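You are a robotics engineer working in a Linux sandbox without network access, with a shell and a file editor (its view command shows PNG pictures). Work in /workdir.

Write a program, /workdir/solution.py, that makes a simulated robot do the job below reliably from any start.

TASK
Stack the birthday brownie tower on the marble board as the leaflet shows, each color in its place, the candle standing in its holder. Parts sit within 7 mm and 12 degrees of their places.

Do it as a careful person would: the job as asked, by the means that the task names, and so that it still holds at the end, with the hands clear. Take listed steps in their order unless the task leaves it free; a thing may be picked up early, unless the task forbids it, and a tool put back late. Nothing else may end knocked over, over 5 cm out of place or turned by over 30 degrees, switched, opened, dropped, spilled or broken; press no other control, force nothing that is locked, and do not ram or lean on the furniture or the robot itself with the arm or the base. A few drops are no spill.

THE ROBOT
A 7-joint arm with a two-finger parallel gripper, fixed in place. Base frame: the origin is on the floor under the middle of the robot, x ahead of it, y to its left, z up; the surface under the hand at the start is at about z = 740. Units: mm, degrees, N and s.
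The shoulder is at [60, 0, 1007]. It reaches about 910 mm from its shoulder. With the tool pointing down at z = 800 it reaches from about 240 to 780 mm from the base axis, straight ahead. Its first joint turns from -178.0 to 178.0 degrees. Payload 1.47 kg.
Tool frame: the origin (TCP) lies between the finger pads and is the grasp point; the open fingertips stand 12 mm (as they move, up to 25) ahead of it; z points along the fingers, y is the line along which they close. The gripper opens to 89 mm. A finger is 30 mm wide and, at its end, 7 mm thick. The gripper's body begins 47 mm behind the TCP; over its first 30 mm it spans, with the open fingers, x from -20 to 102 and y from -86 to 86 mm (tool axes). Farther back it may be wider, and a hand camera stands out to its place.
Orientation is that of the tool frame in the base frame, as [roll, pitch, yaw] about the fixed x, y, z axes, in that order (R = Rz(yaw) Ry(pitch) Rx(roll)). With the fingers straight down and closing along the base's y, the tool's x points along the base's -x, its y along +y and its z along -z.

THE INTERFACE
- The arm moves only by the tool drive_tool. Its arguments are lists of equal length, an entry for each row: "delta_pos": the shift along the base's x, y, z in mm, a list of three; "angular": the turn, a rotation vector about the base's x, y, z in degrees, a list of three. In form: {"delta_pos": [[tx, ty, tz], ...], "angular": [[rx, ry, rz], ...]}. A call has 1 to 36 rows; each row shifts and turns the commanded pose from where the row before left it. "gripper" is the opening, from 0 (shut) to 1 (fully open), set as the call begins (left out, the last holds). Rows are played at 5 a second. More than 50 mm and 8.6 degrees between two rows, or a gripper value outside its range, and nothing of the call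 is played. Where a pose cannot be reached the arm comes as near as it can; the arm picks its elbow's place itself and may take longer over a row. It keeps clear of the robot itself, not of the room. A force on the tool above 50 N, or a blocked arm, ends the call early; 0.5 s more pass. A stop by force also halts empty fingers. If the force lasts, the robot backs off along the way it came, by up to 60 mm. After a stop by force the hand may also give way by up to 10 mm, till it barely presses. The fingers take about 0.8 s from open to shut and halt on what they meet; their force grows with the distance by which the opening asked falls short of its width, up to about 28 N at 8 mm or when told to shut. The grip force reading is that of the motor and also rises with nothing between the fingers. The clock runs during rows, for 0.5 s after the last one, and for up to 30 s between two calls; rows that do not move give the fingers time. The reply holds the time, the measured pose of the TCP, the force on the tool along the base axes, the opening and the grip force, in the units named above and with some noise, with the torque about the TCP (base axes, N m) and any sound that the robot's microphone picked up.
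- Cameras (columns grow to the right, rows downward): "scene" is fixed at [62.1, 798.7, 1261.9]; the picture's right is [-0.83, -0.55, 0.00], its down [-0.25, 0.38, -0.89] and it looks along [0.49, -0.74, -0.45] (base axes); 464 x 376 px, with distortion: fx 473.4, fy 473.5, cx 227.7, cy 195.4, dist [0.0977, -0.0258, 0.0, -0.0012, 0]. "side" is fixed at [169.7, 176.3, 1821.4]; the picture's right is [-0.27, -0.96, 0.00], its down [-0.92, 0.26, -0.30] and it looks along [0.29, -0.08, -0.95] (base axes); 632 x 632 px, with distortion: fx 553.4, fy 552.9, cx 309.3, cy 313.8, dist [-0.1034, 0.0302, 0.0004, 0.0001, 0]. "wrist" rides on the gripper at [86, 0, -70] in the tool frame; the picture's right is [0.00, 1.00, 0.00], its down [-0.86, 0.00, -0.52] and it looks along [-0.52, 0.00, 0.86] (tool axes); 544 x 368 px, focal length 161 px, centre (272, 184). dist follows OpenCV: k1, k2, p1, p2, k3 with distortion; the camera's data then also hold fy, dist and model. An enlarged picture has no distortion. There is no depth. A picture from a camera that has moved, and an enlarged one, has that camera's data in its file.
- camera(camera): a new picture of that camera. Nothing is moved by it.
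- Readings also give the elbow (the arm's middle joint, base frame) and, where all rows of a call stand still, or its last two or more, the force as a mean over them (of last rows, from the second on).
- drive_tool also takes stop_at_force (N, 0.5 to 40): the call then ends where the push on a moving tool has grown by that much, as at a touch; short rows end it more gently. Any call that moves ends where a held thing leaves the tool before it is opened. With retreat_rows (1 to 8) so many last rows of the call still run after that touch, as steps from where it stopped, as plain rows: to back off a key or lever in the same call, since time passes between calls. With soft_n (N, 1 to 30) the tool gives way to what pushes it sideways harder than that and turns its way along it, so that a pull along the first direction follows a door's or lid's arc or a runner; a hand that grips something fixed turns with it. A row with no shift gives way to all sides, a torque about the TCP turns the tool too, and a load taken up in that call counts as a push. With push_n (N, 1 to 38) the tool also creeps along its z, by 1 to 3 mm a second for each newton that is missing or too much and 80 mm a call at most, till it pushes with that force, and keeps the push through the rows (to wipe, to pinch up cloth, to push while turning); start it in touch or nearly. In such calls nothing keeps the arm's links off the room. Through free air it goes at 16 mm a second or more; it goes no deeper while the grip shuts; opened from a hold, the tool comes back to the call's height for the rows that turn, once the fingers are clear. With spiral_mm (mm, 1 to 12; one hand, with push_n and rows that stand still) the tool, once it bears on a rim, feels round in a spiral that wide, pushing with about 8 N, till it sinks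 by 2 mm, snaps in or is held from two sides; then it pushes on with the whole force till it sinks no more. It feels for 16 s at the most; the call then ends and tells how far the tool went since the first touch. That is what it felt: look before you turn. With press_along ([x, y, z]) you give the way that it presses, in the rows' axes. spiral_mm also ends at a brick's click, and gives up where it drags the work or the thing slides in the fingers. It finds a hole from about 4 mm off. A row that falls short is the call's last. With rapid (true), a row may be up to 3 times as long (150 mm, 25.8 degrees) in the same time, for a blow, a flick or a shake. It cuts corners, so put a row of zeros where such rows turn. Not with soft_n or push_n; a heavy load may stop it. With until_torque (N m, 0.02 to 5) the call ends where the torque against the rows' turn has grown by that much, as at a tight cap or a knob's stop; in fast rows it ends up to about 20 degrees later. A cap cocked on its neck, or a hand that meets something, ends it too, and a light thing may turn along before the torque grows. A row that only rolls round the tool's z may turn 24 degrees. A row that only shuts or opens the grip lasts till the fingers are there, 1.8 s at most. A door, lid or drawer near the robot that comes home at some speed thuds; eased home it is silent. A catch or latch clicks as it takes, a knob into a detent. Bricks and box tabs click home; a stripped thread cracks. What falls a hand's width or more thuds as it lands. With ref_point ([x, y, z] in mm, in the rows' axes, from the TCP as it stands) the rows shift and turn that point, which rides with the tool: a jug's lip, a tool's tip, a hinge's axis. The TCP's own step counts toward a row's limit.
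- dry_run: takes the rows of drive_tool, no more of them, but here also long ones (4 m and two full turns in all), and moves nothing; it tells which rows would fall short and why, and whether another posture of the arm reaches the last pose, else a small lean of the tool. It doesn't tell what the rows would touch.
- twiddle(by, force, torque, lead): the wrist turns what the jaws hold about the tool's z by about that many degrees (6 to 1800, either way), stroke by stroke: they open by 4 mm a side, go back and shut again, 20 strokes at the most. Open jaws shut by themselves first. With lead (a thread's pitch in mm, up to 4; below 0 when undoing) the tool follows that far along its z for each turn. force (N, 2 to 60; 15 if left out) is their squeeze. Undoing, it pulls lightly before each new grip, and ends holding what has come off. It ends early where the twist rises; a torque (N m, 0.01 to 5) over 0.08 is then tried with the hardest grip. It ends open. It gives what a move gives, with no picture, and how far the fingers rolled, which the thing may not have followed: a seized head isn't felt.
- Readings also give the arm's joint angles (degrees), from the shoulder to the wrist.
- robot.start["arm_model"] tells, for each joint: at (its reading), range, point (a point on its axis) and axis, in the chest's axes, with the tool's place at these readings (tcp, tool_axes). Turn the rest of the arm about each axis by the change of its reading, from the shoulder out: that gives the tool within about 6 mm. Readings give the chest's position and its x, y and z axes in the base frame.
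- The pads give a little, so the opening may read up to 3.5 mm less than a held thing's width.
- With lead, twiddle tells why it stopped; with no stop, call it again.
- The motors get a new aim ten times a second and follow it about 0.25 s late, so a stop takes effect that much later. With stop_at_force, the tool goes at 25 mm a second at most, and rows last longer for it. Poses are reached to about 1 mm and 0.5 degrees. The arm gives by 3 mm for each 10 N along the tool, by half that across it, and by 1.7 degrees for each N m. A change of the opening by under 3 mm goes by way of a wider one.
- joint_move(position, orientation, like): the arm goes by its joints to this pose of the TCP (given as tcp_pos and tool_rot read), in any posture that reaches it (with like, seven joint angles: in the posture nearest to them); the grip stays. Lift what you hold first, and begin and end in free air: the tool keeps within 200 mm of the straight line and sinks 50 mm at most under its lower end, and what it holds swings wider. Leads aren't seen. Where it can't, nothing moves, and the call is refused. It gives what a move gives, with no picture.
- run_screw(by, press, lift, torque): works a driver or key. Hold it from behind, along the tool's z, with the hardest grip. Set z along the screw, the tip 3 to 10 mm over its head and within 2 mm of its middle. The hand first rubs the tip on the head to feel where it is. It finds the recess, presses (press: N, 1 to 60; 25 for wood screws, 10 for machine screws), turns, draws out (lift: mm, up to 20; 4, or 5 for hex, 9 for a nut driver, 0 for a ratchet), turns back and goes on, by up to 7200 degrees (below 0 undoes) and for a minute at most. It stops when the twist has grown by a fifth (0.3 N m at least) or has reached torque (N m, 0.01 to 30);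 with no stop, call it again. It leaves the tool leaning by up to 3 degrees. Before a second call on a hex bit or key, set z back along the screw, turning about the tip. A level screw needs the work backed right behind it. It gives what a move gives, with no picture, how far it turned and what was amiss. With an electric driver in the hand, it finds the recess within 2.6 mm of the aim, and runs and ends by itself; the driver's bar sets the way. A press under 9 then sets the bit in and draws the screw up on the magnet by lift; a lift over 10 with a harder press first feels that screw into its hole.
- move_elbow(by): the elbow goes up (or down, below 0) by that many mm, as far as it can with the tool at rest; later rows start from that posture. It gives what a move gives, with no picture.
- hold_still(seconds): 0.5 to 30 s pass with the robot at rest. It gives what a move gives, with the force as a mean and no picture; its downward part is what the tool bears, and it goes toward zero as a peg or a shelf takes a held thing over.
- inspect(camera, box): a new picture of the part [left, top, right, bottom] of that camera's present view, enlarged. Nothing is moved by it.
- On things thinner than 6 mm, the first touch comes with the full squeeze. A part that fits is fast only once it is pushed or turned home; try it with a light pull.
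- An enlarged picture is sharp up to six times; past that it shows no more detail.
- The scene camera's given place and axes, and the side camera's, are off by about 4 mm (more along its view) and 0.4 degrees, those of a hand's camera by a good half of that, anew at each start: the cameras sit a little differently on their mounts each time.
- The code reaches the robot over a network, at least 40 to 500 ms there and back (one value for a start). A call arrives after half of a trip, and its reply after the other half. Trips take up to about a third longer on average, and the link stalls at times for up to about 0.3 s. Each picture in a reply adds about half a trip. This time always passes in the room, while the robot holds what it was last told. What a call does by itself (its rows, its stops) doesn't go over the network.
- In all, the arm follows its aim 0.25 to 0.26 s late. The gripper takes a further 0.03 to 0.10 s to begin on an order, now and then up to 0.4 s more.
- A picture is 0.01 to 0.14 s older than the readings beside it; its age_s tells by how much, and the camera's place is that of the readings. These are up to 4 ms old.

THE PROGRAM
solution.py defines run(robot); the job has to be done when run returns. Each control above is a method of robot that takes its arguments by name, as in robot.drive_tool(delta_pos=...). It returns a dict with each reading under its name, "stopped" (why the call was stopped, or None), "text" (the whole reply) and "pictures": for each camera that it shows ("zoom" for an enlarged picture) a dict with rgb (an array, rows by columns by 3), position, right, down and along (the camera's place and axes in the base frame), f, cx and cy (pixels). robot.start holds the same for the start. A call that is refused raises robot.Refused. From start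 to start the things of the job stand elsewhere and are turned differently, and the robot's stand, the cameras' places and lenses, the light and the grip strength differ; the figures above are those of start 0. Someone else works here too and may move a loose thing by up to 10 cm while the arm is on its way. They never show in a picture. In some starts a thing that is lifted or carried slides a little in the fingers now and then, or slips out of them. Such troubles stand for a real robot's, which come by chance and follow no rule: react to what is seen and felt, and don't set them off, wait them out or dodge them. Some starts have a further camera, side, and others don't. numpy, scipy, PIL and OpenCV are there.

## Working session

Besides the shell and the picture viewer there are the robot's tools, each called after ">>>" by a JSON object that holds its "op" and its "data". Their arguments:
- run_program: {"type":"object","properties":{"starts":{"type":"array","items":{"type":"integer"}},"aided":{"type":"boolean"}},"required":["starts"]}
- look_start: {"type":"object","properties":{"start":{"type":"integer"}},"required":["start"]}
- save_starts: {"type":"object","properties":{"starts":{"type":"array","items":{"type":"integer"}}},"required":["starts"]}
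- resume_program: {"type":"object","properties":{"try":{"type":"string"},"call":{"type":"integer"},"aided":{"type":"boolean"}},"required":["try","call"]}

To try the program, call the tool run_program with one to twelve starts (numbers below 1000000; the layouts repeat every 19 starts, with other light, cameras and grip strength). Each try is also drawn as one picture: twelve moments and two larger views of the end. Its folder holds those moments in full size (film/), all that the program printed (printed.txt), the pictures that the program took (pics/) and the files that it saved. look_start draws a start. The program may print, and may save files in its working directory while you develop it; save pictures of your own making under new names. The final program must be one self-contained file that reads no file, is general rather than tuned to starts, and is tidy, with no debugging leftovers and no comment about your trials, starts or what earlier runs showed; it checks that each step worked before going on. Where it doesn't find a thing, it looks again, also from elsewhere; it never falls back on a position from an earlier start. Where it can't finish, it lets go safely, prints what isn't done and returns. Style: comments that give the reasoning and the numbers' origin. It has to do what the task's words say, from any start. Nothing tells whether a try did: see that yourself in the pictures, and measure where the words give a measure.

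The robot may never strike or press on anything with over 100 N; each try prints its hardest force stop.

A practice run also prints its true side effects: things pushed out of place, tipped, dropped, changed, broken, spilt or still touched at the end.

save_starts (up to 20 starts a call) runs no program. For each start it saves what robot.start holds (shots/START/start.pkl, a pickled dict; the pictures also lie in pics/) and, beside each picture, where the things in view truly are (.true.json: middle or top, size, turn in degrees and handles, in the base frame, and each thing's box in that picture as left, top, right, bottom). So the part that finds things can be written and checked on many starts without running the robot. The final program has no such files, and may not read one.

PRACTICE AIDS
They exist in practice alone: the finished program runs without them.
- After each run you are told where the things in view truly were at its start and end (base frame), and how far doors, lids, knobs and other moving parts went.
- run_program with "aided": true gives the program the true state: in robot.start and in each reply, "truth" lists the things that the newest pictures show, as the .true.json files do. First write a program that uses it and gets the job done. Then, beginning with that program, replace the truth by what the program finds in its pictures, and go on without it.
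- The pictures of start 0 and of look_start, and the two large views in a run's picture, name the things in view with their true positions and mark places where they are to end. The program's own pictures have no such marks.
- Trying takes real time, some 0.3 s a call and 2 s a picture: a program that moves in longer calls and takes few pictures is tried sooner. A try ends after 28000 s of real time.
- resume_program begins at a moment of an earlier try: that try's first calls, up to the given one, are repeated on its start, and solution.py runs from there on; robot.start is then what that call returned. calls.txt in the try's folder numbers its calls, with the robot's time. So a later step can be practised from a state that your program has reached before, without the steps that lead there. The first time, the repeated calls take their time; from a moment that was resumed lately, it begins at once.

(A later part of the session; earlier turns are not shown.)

View /tmp/sheet_scene.png

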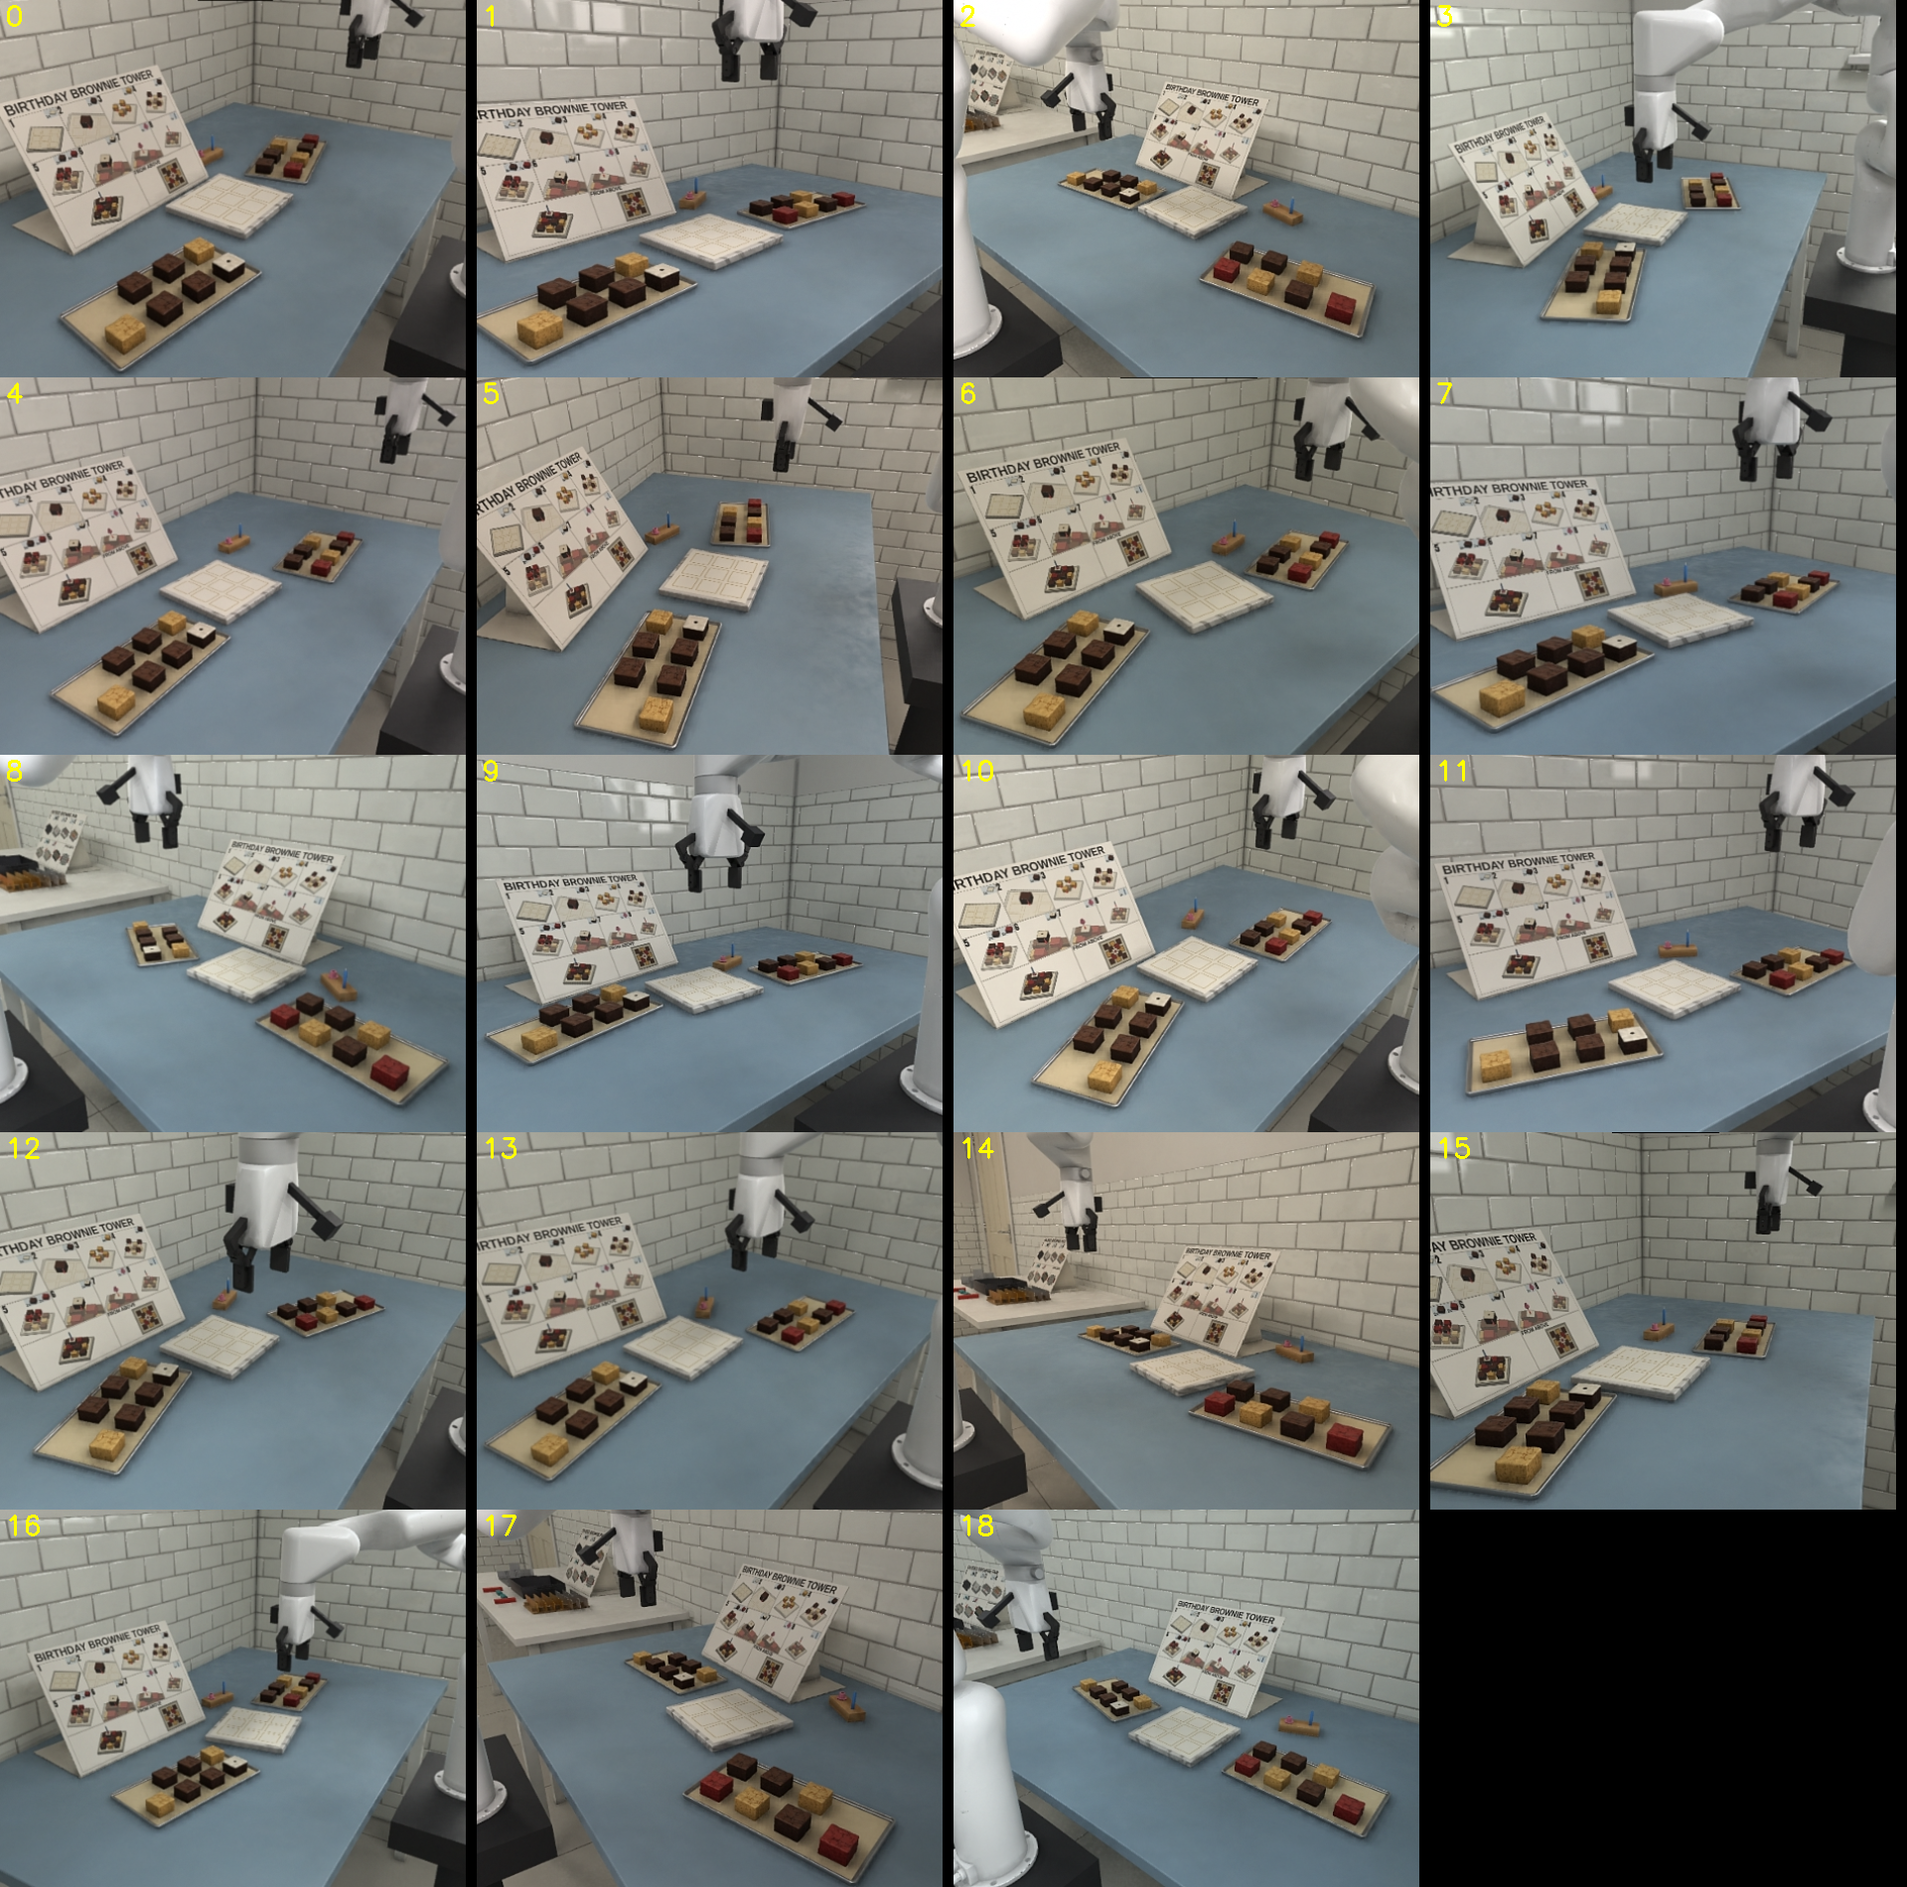

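View /tmp/sheet_side.png

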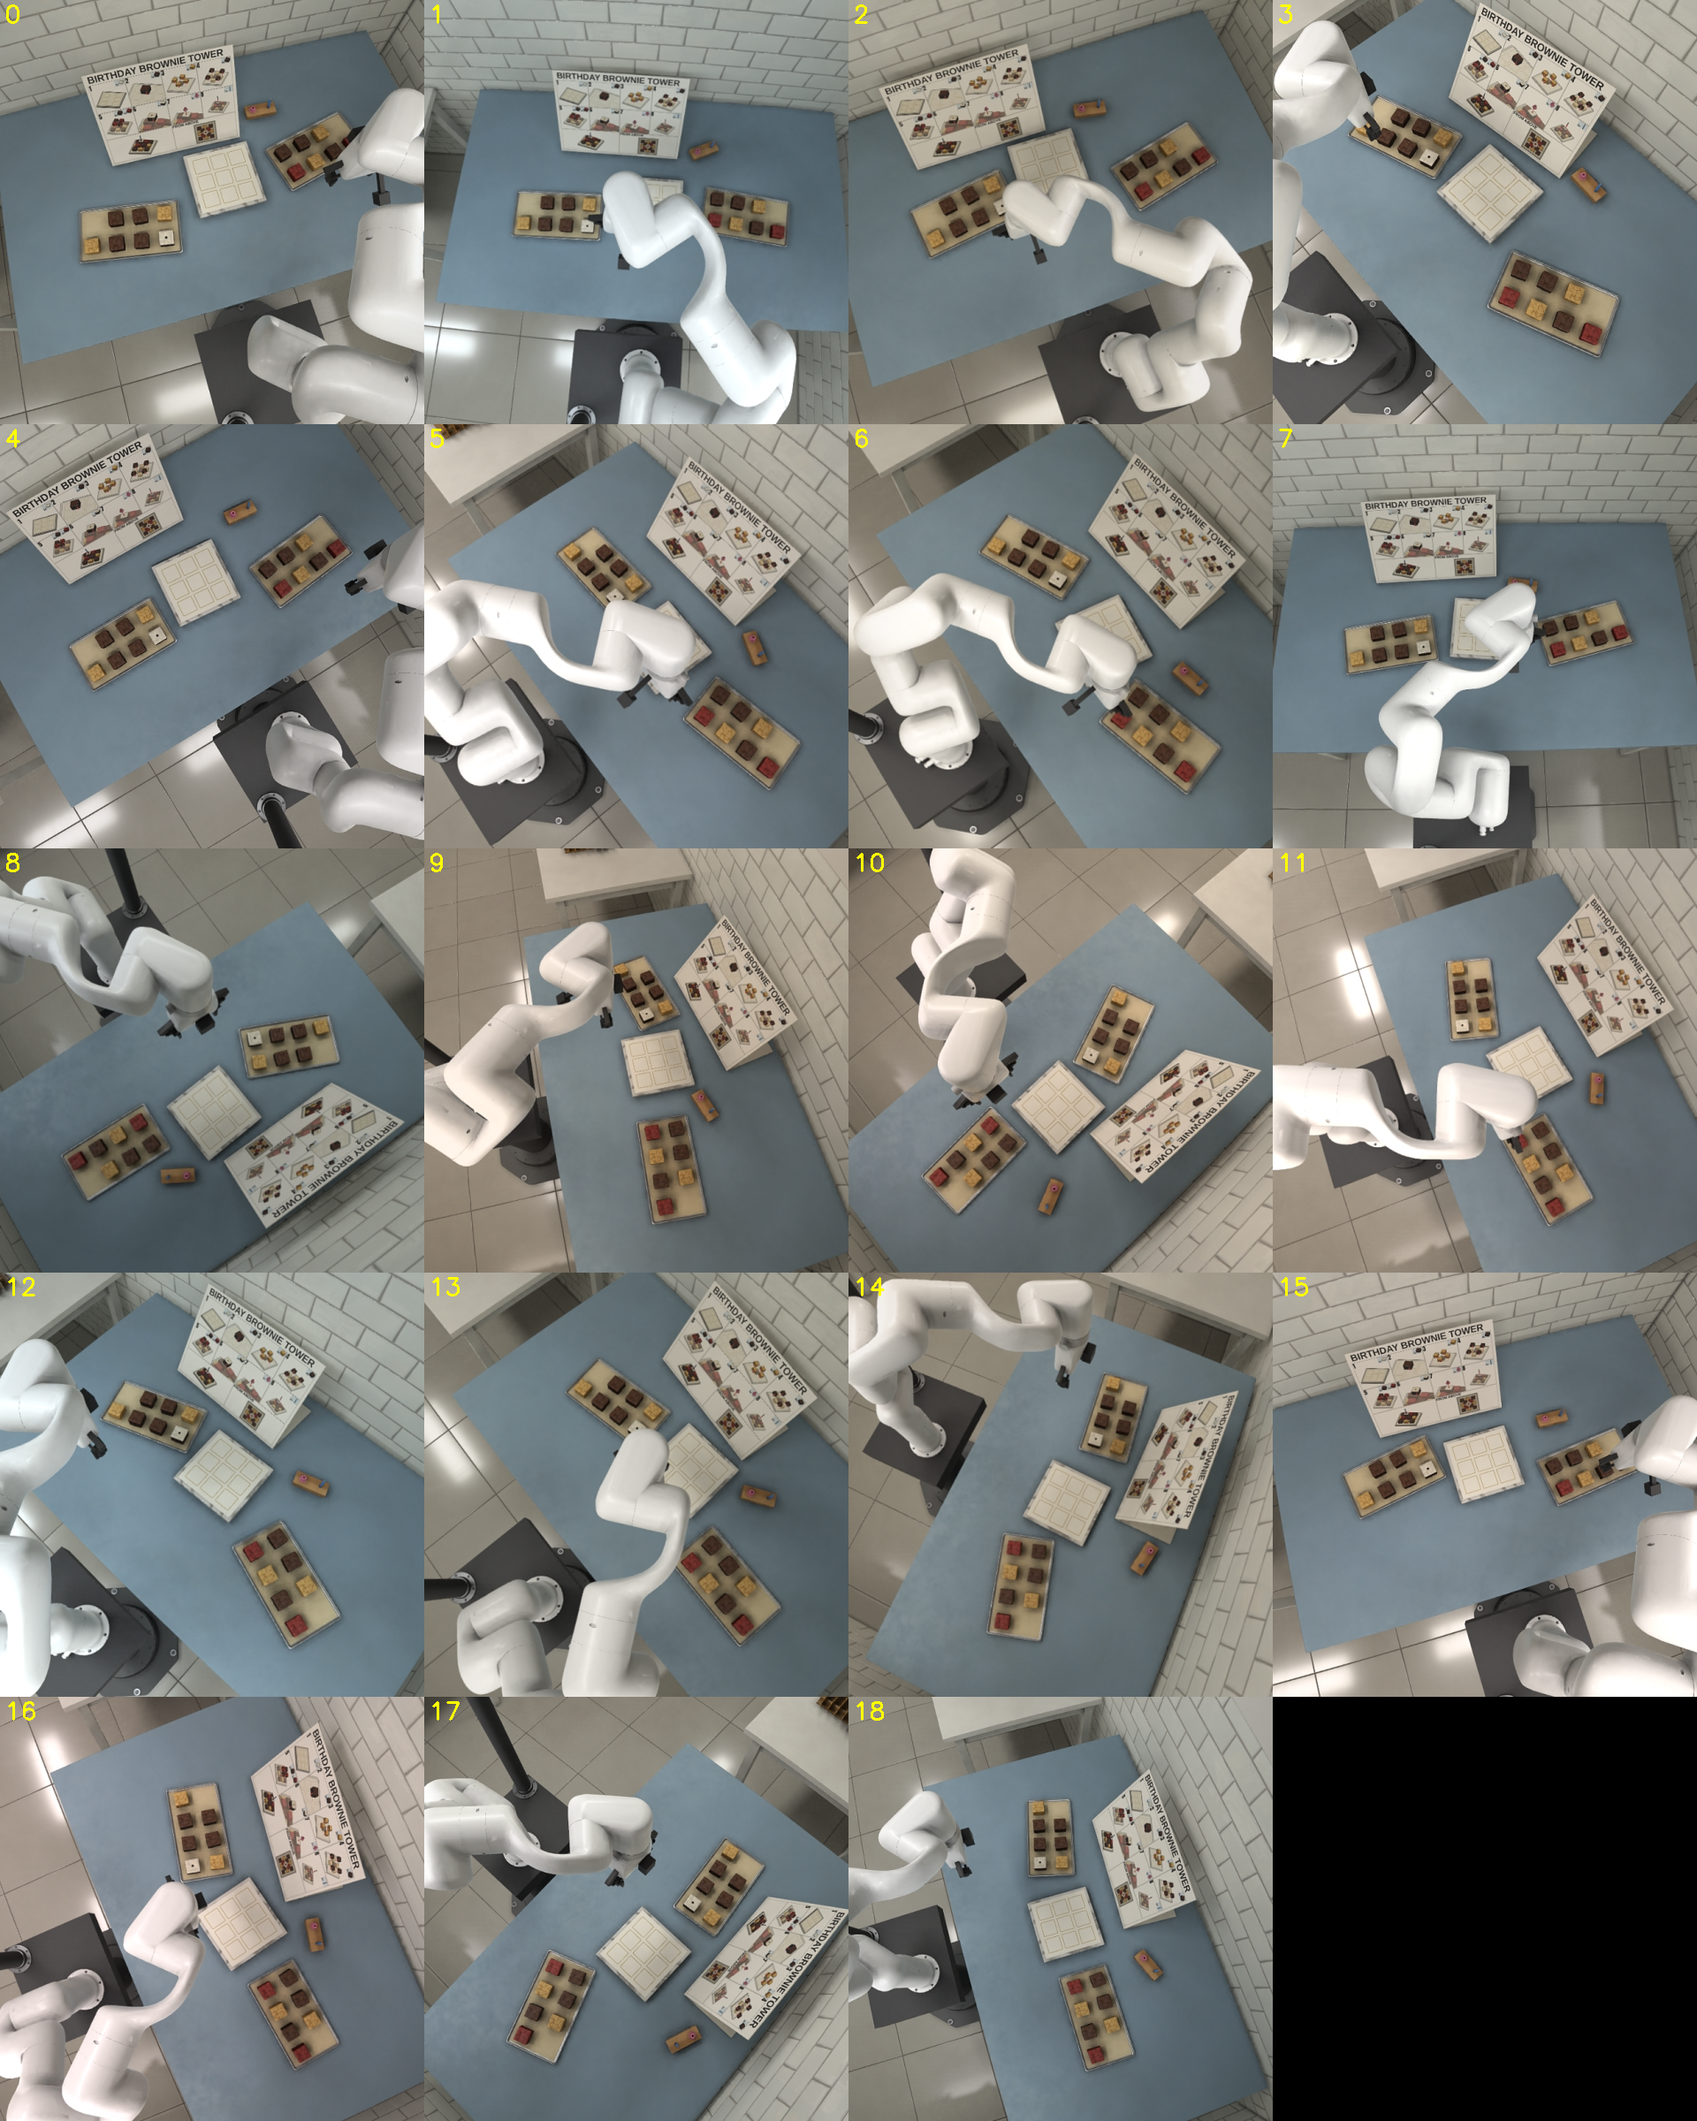

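```bash
cd /workdir; cat > solution.py <<'E'
import numpy as np
from PIL import Image
def run(robot):
    k=0
    def z(cam,box):
        nonlocal k
        r=robot.inspect(camera=cam,box=box)
        p=r['pictures']['zoom']
        print(k,cam,box,p['rgb'].shape,{a:b for a,b in p.items() if a!='rgb'})
        print(r['text'])
        k+=1
    z('side',[115,55,375,255])
    for x in (120,195,270):
        for y in (70,130,170):
            z('side',[x,y,x+100,y+85])
    z('side',[350,130,425,195])
    z('scene',[180,120,240,180])
    z('side',[265,205,405,330])
    z('wrist',[240,210,330,280])
E
```

```text
(no output)
```

>>> {"op": "run_program", "data": {"starts": [0], "aided": true}}

```text
start 0: the program ran to its end; ended at 6 s after 14 calls; force stops 0; side effects: none; picture: runs/002_start0/film.png
truly, at the start (base frame, mm): marble board middle [584.0, 2.0, 749.0], turned -91.0 degrees; fudge brownie middle [458.0, 292.0, 758.0], turned -101.0 degrees; blondie middle [648.0, -344.0, 758.0], turned -76.0 degrees; blondie middle [482.0, 436.0, 758.0], turned -98.0 degrees; blondie middle [556.0, -291.0, 758.0], turned -79.0 degrees; blondie middle [520.0, 207.0, 758.0], turned -103.0 degrees; fudge brownie middle [613.0, -202.0, 758.0], turned -73.0 degrees; fudge brownie middle [545.0, 351.0, 758.0], turned -98.0 degrees; fudge brownie middle [574.0, -362.0, 758.0], turned -76.0 degrees; fudge brownie middle [470.0, 364.0, 758.0], turned -96.0 degrees; red velvet square middle [591.0, -433.0, 758.0], turned -76.0 degrees; fudge brownie middle [533.0, 279.0, 758.0], turned -95.0 degrees; fudge brownie middle [630.0, -273.0, 758.0], turned -79.0 degrees; red velvet square middle [539.0, -220.0, 758.0], turned -76.0 degrees; iced square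 middle [445.0, 220.0, 758.0], turned -100.0 degrees; candle holder middle [788.0, -157.0, 762.0], turned -93.0 degrees
truly, at the end (base frame, mm): marble board middle [584.0, 2.0, 749.0], turned -91.0 degrees; fudge brownie middle [458.0, 292.0, 758.0], turned -101.0 degrees; blondie middle [648.0, -344.0, 758.0], turned -76.0 degrees; blondie middle [482.0, 436.0, 758.0], turned -98.0 degrees; blondie middle [556.0, -291.0, 758.0], turned -79.0 degrees; blondie middle [520.0, 207.0, 758.0], turned -103.0 degrees; fudge brownie middle [613.0, -202.0, 758.0], turned -73.0 degrees; fudge brownie middle [545.0, 351.0, 758.0], turned -98.0 degrees; fudge brownie middle [574.0, -362.0, 758.0], turned -76.0 degrees; fudge brownie middle [470.0, 364.0, 758.0], turned -96.0 degrees; red velvet square middle [591.0, -433.0, 758.0], turned -76.0 degrees; fudge brownie middle [533.0, 279.0, 758.0], turned -95.0 degrees; fudge brownie middle [630.0, -273.0, 758.0], turned -79.0 degrees; red velvet square middle [539.0, -220.0, 758.0], turned -76.0 degrees; iced square middle [445.0, 220.0, 758.0], turned -100.0 degrees; candle holder middle [788.0, -157.0, 762.0], turned -93.0 degrees
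ray([-0.2707, -0.9627,  0.    ]), 'down': array([-0.9185,  0.2582, -0.2996]), 'along': array([ 0.2884, -0.0811, -0.9541]), 'f': 3452.1, 'cx': 721.4, 'cy': 953.9, 'age_s': 0.113}
6.24 times; it has an f, cx and cy of its own
7 side [270, 70, 370, 155] (632, 632, 3) {'position': array([ 169.7,  176.3, 1821.4]), 'right': array([-0.2707, -0.9627,  0.    ]), 'down': array([-0.9185,  0.2582, -0.2996]), 'along': array([ 0.2884, -0.0811, -0.9541]), 'f': 3425.6, 'cx': 248.2, 'cy': 1584.2, 'age_s': 0.111}
6.19 times; it has an f, cx and cy of its own
8 side [270, 130, 370, 215] (632, 632, 3) {'position': array([ 169.7,  176.3, 1821.4]), 'right': array([-0.2707, -0.9627,  0.    ]), 'down': array([-0.9185,  0.2582, -0.2996]), 'along': array([ 0.2884, -0.0811, -0.9541]), 'f': 3455.2, 'cx': 248.2, 'cy': 1207.4, 'age_s': 0.129}
6.24 times; it has an f, cx and cy of its own
9 side [270, 170, 370, 255] (632, 632, 3) {'position': array([ 169.7,  176.3, 1821.4]), 'right': array([-0.2707, -0.9627,  0.    ]), 'down': array([-0.9185,  0.2582, -0.2996]), 'along': array([ 0.2884, -0.0811, -0.9541]), 'f': 3470.1, 'cx': 248.2, 'cy': 955.9, 'age_s': 0.124}
6.27 times; it has an f, cx and cy of its own
10 side [350, 130, 425, 195] (632, 632, 3) {'position': array([ 169.7,  176.3, 1821.4]), 'right': array([-0.2707, -0.9627,  0.    ]), 'down': array([-0.9185,  0.2582, -0.2996]), 'along': array([ 0.2884, -0.0811, -0.9541]), 'f': 4562.2, 'cx': -337.3, 'cy': 1579.5, 'age_s': 0.109}
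8.24 times; it has an f, cx and cy of its own
11 scene [180, 120, 240, 180] (380, 464, 3) {'position': array([  62.1,  798.7, 1261.9]), 'right': array([-0.8348, -0.5506,  0.    ]), 'down': array([-0.2502,  0.3793, -0.8908]), 'along': array([ 0.4905, -0.7436, -0.4544]), 'f': 3009.5, 'cx': 344.3, 'cy': 478.0, 'age_s': 0.106}
6.36 times; it has an f, cx and cy of its own
12 side [265, 205, 405, 330] (632, 632, 3) {'position': array([ 169.7,  176.3, 1821.4]), 'right': array([-0.2707, -0.9627,  0.    ]), 'down': array([-0.9185,  0.2582, -0.2996]), 'along': array([ 0.2884, -0.0811, -0.9541]), 'f': 2482.0, 'cx': 199.5, 'cy': 525.4, 'age_s': 0.108}
4.49 times; it has an f, cx and cy of its own
13 wrist [240, 210, 330, 280] (368, 544, 3) {'position': array([ 316.3, -229.8, 1118.2]), 'right': array([-0.0013,  1.    ,  0.0013]), 'down': array([8.558e-01, 4.000e-04, 5.173e-01]), 'along': array([ 0.5173,  0.0018, -0.8558]), 'f': 847.4, 'cx': 203.7, 'cy': -136.7, 'age_s': 0.132}
5.26 times; it has an f, cx and cy of its own
```

```bash
cd /workdir; ls runs/002_start0 runs/002_start0/pics; cat runs/002_start0/calls.txt | head
```

```text
runs/002_start0:
calls.txt
film
film.png
pics
printed.txt
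solution.py

runs/002_start0/pics:
000_scene.json
000_scene.png
000_side.json
000_side.png
000_wrist.json
000_wrist.png
001_zoom.json
001_zoom.png
002_zoom.json
002_zoom.png
003_zoom.json
003_zoom.png
004_zoom.json
004_zoom.png
005_zoom.json
005_zoom.png
006_zoom.json
006_zoom.png
007_zoom.json
007_zoom.png
008_zoom.json
008_zoom.png
009_zoom.json
009_zoom.png
010_zoom.json
010_zoom.png
011_zoom.json
011_zoom.png
012_zoom.json
012_zoom.png
014_zoom.json
014_zoom.png
015_zoom.json
015_zoom.png
1 0.2 s inspect
2 0.6 s inspect
3 1.1 s inspect
4 1.5 s inspect
5 2.0 s inspect
6 2.4 s inspect
7 2.9 s inspect
8 3.3 s inspect
9 3.8 s inspect
10 4.2 s inspect
```

```bash
cd /workdir/runs/002_start0/pics; python3 -c "
from PIL import Image
import numpy as np
L=lambda i:np.array(Image.open(f'{i:03d}_zoom.png').convert('RGB'))
Image.fromarray(np.vstack([np.hstack([L(2),L(5),L(8)]),np.hstack([L(3),L(6),L(9)]),np.hstack([L(4),L(7),L(10)])])).save('/tmp/leaf.png')
import cv2
R=lambda i:cv2.resize(L(i),(int(L(i).shape[1]*632/L(i).shape[0]),632))
Image.fromarray(np.hstack([R(11),R(12),R(14)])).save('/tmp/b.png')
"
```

```text
(no output)
```

View /tmp/leaf.png

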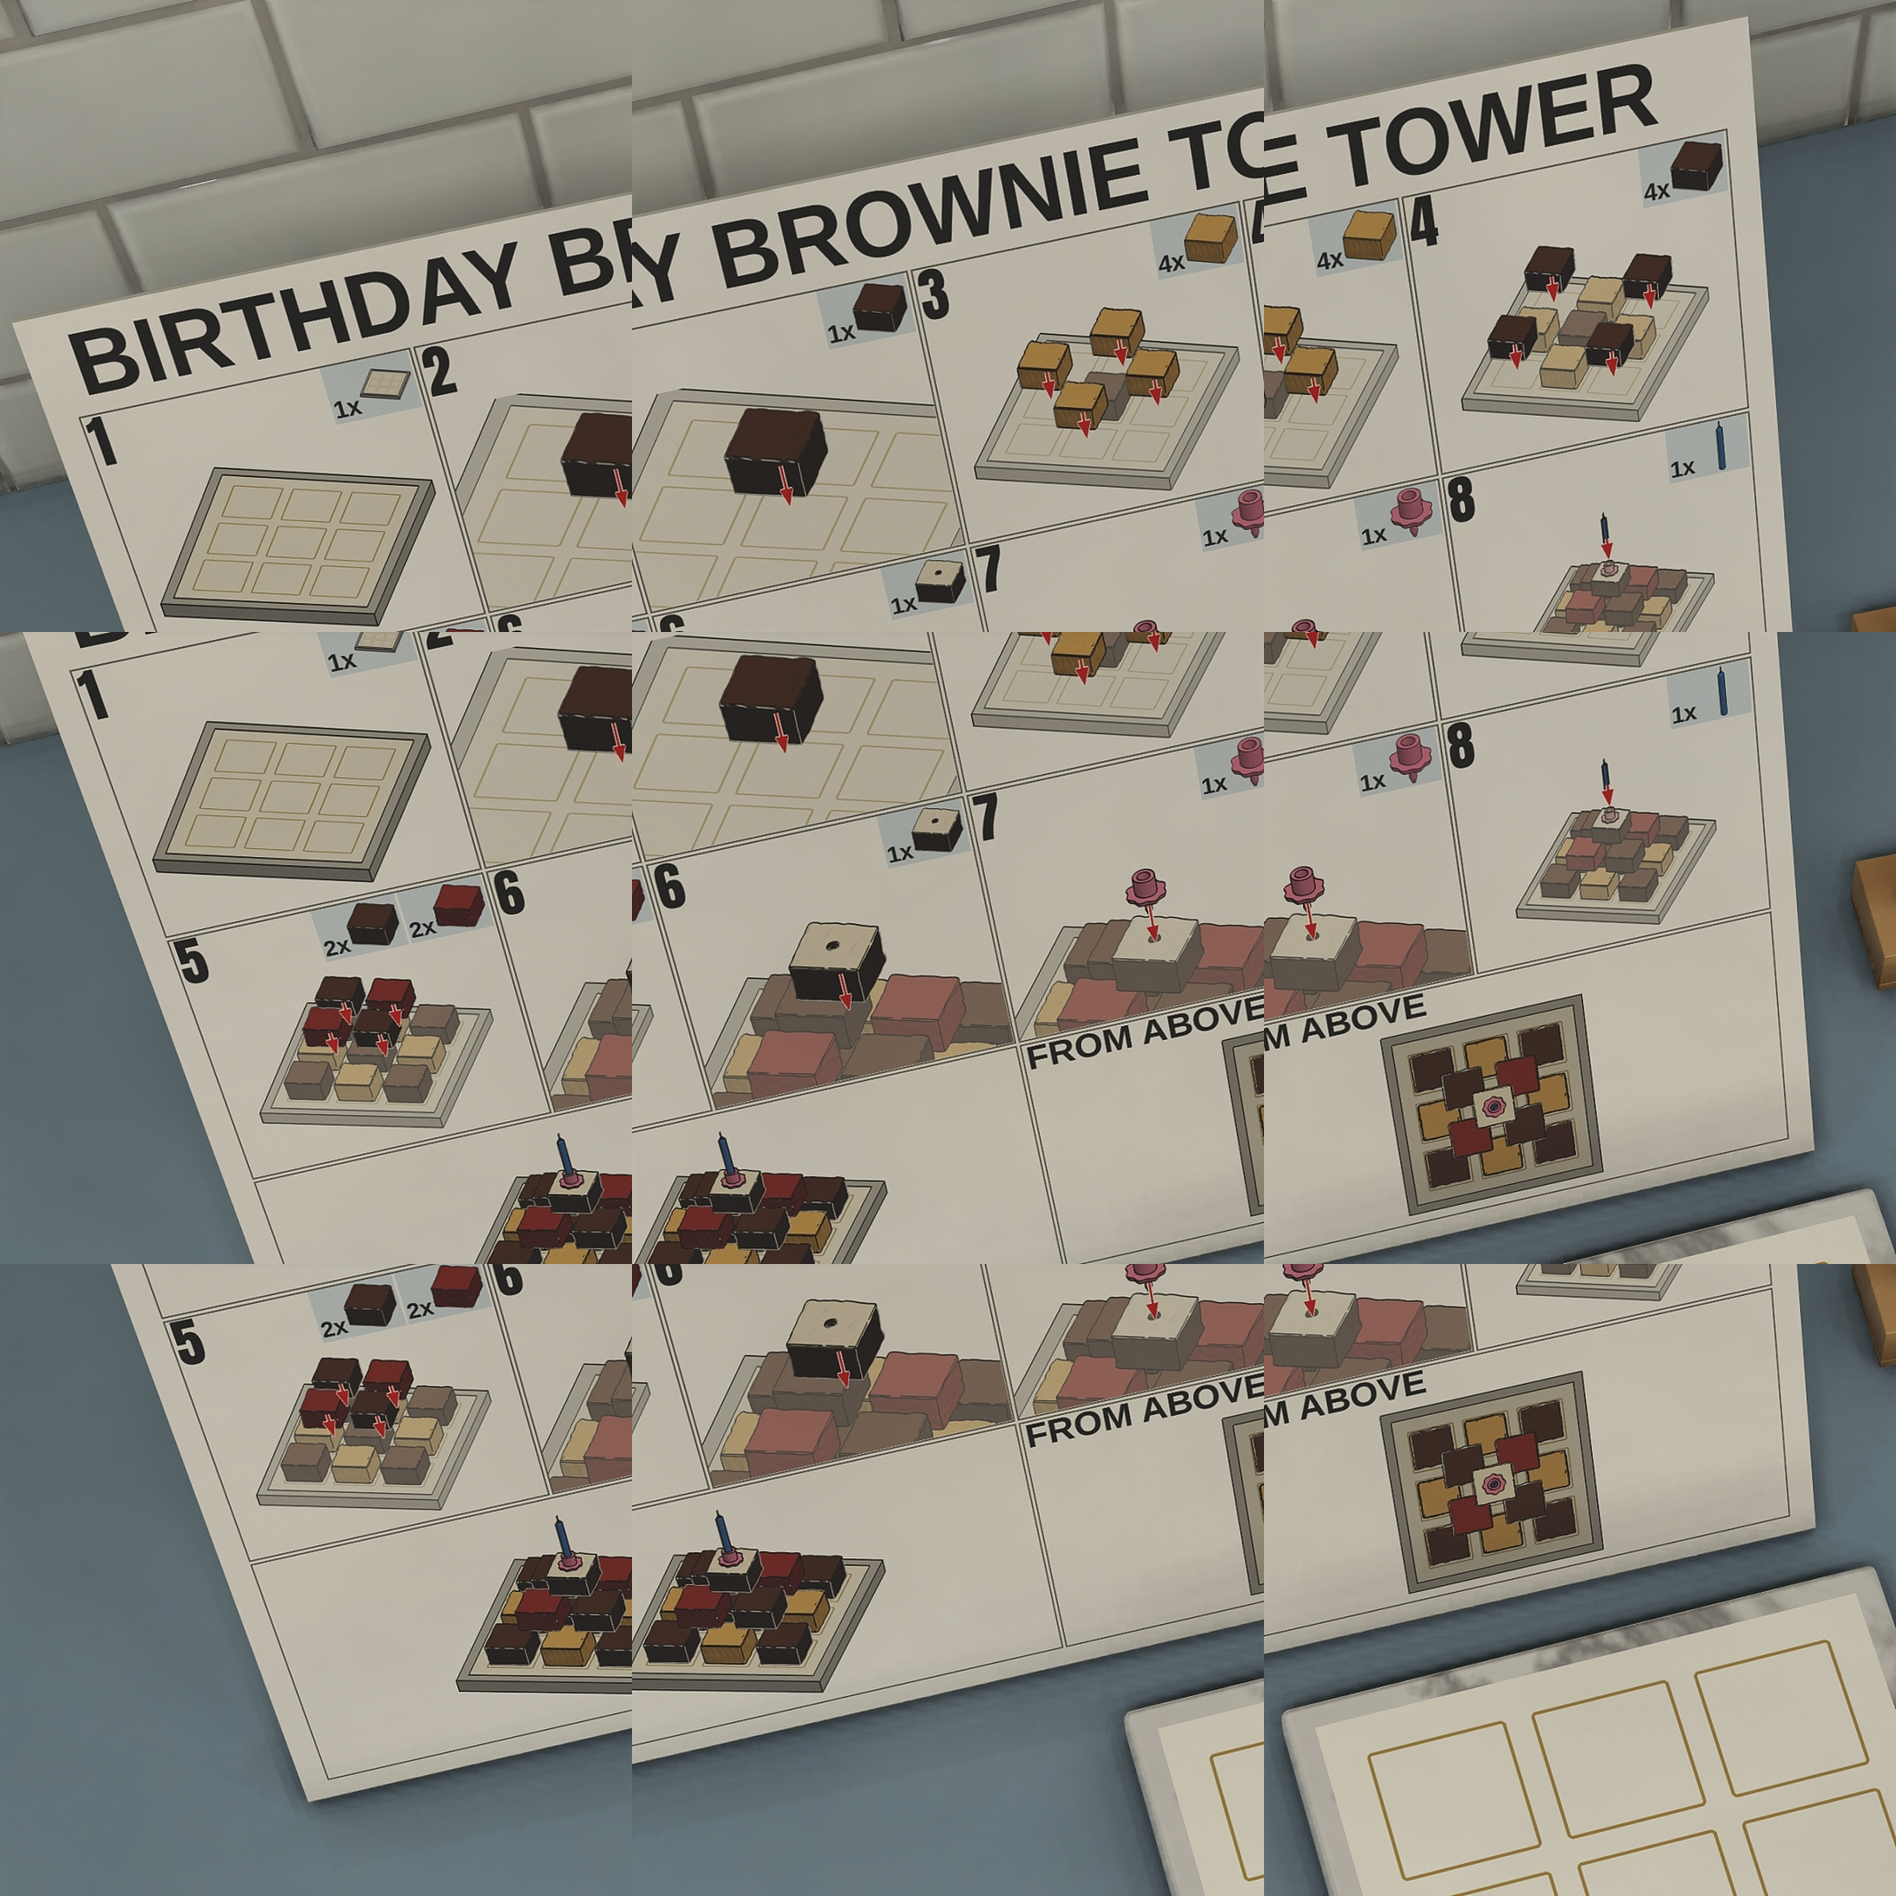

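View /tmp/b.png

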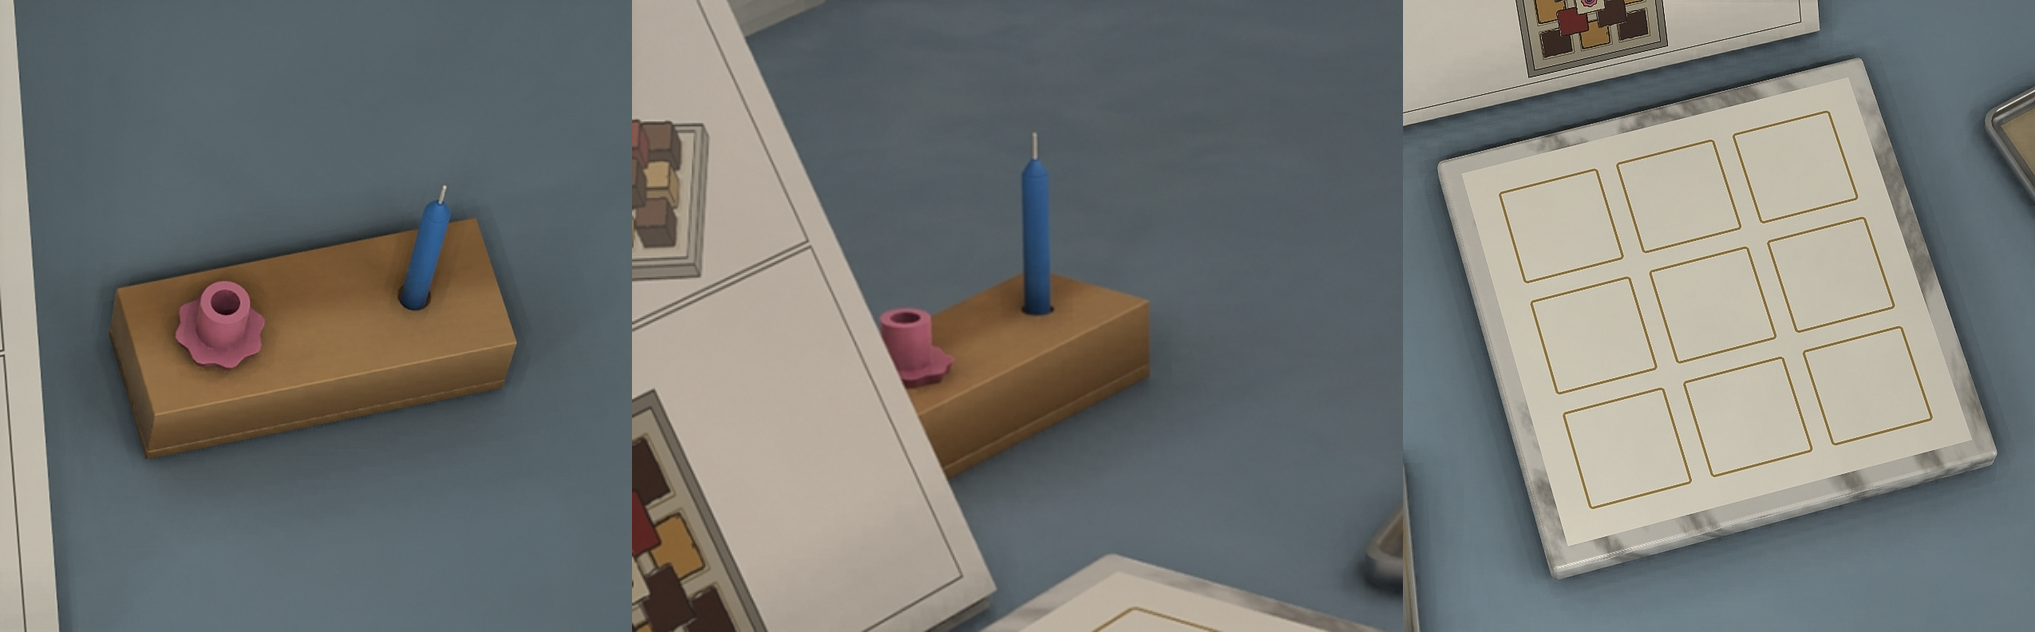

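```bash
mkdir -p /workdir/dev; cd /workdir; cat > dev/explib.py <<'E'
import numpy as np, pickle, time, cv2
from scipy.spatial.transform import Rotation as Rot
def Rd(yaw,tilt=0.0,roll=0.0):
    return (Rot.from_euler('z',yaw,degrees=True)*Rot.from_euler('y',-tilt,degrees=True)*Rot.from_euler('x',180+roll,degrees=True)).as_matrix()
class X:
    def __init__(s,robot):
        s.r=robot; s.st=robot.start; s.log=[]
    @property
    def p(s): return np.array(s.st['tcp_pos'],float)
    @property
    def R(s): return Rot.from_euler('xyz',s.st['tool_rot'],degrees=True).as_matrix()
    def show(s,tag=''):
        t=s.st
        print(tag,'t',t['t'],t['tcp_pos'],t['tool_rot'],'F',t['contact_force'],'w',t['gripper_width'],t['grasp_force'],'j',t['joint angles'],'stop',t['stopped'],list(t.get('pictures',{})))
    def go(s,p=None,R=None,step=30,astep=7,hold=0,**kw):
        p=s.p if p is None else np.array(p,float); R=s.R if R is None else R
        d=p-s.p; a=Rot.from_matrix(R@s.R.T).as_rotvec(degrees=True)
        n=int(max(1,np.ceil(np.linalg.norm(d)/step),np.ceil(np.linalg.norm(a)/astep)))
        s.st=s.r.drive_tool(delta_pos=[(d/n).tolist()]*n+[[0,0,0]]*hold,angular=[(a/n).tolist()]*n+[[0,0,0]]*hold,**kw)
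        return s.st
    def grip(s,w,n=5):
        s.st=s.r.drive_tool(delta_pos=[[0,0,0]]*n,angular=[[0,0,0]]*n,gripper=w/89.)
    def keep(s,tag,pic):
        s.log.append(dict(tag=tag,pic=pic,st={k:v for k,v in s.st.items() if k!='pictures'})); return pic
    def cam(s,c,tag=''):
        return s.keep(tag,s.r.camera(camera=c)['pictures'][c])
    def zoom(s,c,box,tag=''):
        return s.keep(tag,s.r.inspect(camera=c,box=[int(b) for b in box])['pictures']['zoom'])
    def zat(s,c,P,half,tag=''):
        pic=s.r.start['pictures'][c]
        if c=='wrist':
            q=s.R.T@(np.array(P)-s.p)-np.array([86,0,-70.]); v=np.array([q[1],q@[-.8558,0,-.5173],q@[-.5173,0,.8558]])
        else:
            v=np.array([pic['right'],pic['down'],pic['along']])@(np.array(P)-pic['position'])
        u=v[:2]/v[2]*pic['f']+[pic['cx'],pic['cy']]
        h,w=pic['rgb'].shape[:2]; hx=half*w/h
        u=np.clip(u,[hx,half],[w-hx,h-half])
        return s.zoom(c,[u[0]-hx,u[1]-half,u[0]+hx,u[1]+half],tag)
    def save(s): pickle.dump(s.log,open('log.pkl','wb'))
E
cat > dev/e1.py <<'E'
def run(robot):
    x=X(robot); x.show('start')
    print([k for k in robot.start])
    t0=time.time()
    x.st=robot.joint_move(position=[480,0,980],orientation=[180,0,0],like=[0,-10,0,90,0,90,0]); x.show('jm'); print(x.st['text'])
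    x.cam('wrist','w'); r=robot.camera(camera='wrist'); print(list(r),r['text'])
    for i in range(3):
        x.st=robot.drive_tool(delta_pos=[[0,0,0]],angular=[[0,0,0]]); x.show('zero')
    print(x.st['text'])
    x.go([500,0,930],Rd(0)); x.show('go')
    x.st=robot.hold_still(seconds=1); x.show('hold')
    x.go([500,0,930],Rd(0)); x.show('go')
    B=np.array([584,2,758.])
    for yaw,d,h,tl in [(0,-30,130,0),(60,-30,130,0),(120,-30,130,0),(-60,-30,130,0),(-120,-30,130,0),(0,-20,70,0),(0,-80,130,20),(90,0,70,0),(-90,0,70,0)]:
        R=Rd(yaw,tl)
        x.go(B+[d*np.cos(np.radians(yaw)),d*np.sin(np.radians(yaw)),h],R); x.show('cal')
        x.zat('wrist',B,105 if h>100 else 140,'cal')
    x.go([450,0,850],Rd(-60))
    for w in (89,60,42,12,0):
        x.grip(w,6); x.show(f'grip{w}')
        x.zat('scene',x.p+[0,0,40],55,f'g{w}')
        x.cam('wrist',f'gw{w}')
    x.go([450,0,850],Rd(30)); x.grip(42)
    x.zat('scene',x.p+[0,0,60],70,f'g')
    x.go([400,0,800],Rd(0))
    for w in (0,12,42,50,60,89):
        x.grip(w); x.go([400,0,775]); x.go([400,0,735],step=2,stop_at_force=3); x.show(f'touch{w}')
        x.go([400,0,780])
    x.go([400,0,950])
    for r in (700,750,780,800,830,860,890,920):
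        for tl in (0,15,30,45):
            d=np.array([r,-100,790])-x.p; a=Rot.from_matrix(Rd(0,tl)@x.R.T).as_rotvec(degrees=True)
            o=robot.dry_run(delta_pos=[d.tolist()],angular=[a.tolist()])
            print(r,tl,list(o),o['text'])
    x.save()
E
cat dev/explib.py dev/e1.py > solution.py
```

```text
(no output)
```

>>> {"op": "run_program", "data": {"starts": [0]}}

```text
start 0: the program ran to its end; ended at 122 s after 104 calls; force stops 0; side effects: none; picture: runs/003_start0/film.png
truly, at the start (base frame, mm): marble board middle [584.0, 2.0, 749.0], turned -91.0 degrees; fudge brownie middle [458.0, 292.0, 758.0], turned -101.0 degrees; blondie middle [648.0, -344.0, 758.0], turned -76.0 degrees; blondie middle [482.0, 436.0, 758.0], turned -98.0 degrees; blondie middle [556.0, -291.0, 758.0], turned -79.0 degrees; blondie middle [520.0, 207.0, 758.0], turned -103.0 degrees; fudge brownie middle [613.0, -202.0, 758.0], turned -73.0 degrees; fudge brownie middle [545.0, 351.0, 758.0], turned -98.0 degrees; fudge brownie middle [574.0, -362.0, 758.0], turned -76.0 degrees; fudge brownie middle [470.0, 364.0, 758.0], turned -96.0 degrees; red velvet square middle [591.0, -433.0, 758.0], turned -76.0 degrees; fudge brownie middle [533.0, 279.0, 758.0], turned -95.0 degrees; fudge brownie middle [630.0, -273.0, 758.0], turned -79.0 degrees; red velvet square middle [539.0, -220.0, 758.0], turned -76.0 degrees; iced square middle [445.0, 220.0, 758.0], turned -100.0 degrees; candle holder middle [788.0, -157.0, 762.0], turned -93.0 degrees
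truly, at the end (base frame, mm): marble board middle [584.0, 2.0, 749.0], turned -91.0 degrees; fudge brownie middle [458.0, 292.0, 758.0], turned -101.0 degrees; blondie middle [648.0, -344.0, 758.0], turned -76.0 degrees; blondie middle [482.0, 436.0, 758.0], turned -98.0 degrees; blondie middle [556.0, -291.0, 758.0], turned -79.0 degrees; blondie middle [520.0, 207.0, 758.0], turned -103.0 degrees; fudge brownie middle [613.0, -202.0, 758.0], turned -73.0 degrees; fudge brownie middle [545.0, 351.0, 758.0], turned -98.0 degrees; fudge brownie middle [574.0, -362.0, 758.0], turned -76.0 degrees; fudge brownie middle [470.0, 364.0, 758.0], turned -96.0 degrees; red velvet square middle [591.0, -433.0, 758.0], turned -76.0 degrees; fudge brownie middle [533.0, 279.0, 758.0], turned -95.0 degrees; fudge brownie middle [630.0, -273.0, 758.0], turned -79.0 degrees; red velvet square middle [539.0, -220.0, 758.0], turned -76.0 degrees; iced square middle [445.0, 220.0, 758.0], turned -100.0 degrees; candle holder middle [788.0, -157.0, 762.0], turned -93.0 degrees
d fall short', 'pictures'] would fall short: row 1 (row 1: joint 2, 7 at its end (1 is at the shoulder); short by 447.0 mm and 125.0 degrees; no clear posture reaches the last pose from here; it does with the tool turned by [0.0, -30.0, 0.0] degrees about the base axes)
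860 30 ['stopped', 'text', 'would fall short', 'pictures'] would fall short: row 1 (row 1: joint 2, 7 at its end (1 is at the shoulder); short by 446.0 mm and 126.0 degrees; another posture of the arm reaches the last pose)
860 45 ['stopped', 'text', 'would fall short', 'pictures'] would fall short: row 1 (row 1: joint 7 at its end (1 is at the shoulder); short by 445.0 mm and 126.0 degrees; another posture of the arm reaches the last pose)
890 0 ['stopped', 'text', 'would fall short', 'pictures'] would fall short: row 1 (row 1: joint 2, 7 at its end (1 is at the shoulder); short by 473.0 mm and 125.0 degrees; no clear posture reaches the last pose from here)
890 15 ['stopped', 'text', 'would fall short', 'pictures'] would fall short: row 1 (row 1: joint 2, 7 at its end (1 is at the shoulder); short by 472.0 mm and 125.0 degrees; no clear posture reaches the last pose from here)
890 30 ['stopped', 'text', 'would fall short', 'pictures'] would fall short: row 1 (row 1: joint 2, 7 at its end (1 is at the shoulder); short by 472.0 mm and 126.0 degrees; no clear posture reaches the last pose from here)
890 45 ['stopped', 'text', 'would fall short', 'pictures'] would fall short: row 1 (row 1: joint 7 at its end (1 is at the shoulder); short by 471.0 mm and 127.0 degrees; another posture of the arm reaches the last pose)
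920 0 ['stopped', 'text', 'would fall short', 'pictures'] would fall short: row 1 (row 1: joint 2, 7 at its end (1 is at the shoulder); short by 499.0 mm and 125.0 degrees; no clear posture reaches the last pose from here)
920 15 ['stopped', 'text', 'would fall short', 'pictures'] would fall short: row 1 (row 1: joint 2, 7 at its end (1 is at the shoulder); short by 499.0 mm and 125.0 degrees; no clear posture reaches the last pose from here)
920 30 ['stopped', 'text', 'would fall short', 'pictures'] would fall short: row 1 (row 1: joint 2, 7 at its end (1 is at the shoulder); short by 498.0 mm and 126.0 degrees; no clear posture reaches the last pose from here)
920 45 ['stopped', 'text', 'would fall short', 'pictures'] would fall short: row 1 (row 1: joint 7 at its end (1 is at the shoulder); short by 497.0 mm and 127.0 degrees; another posture of the arm reaches the last pose)
```

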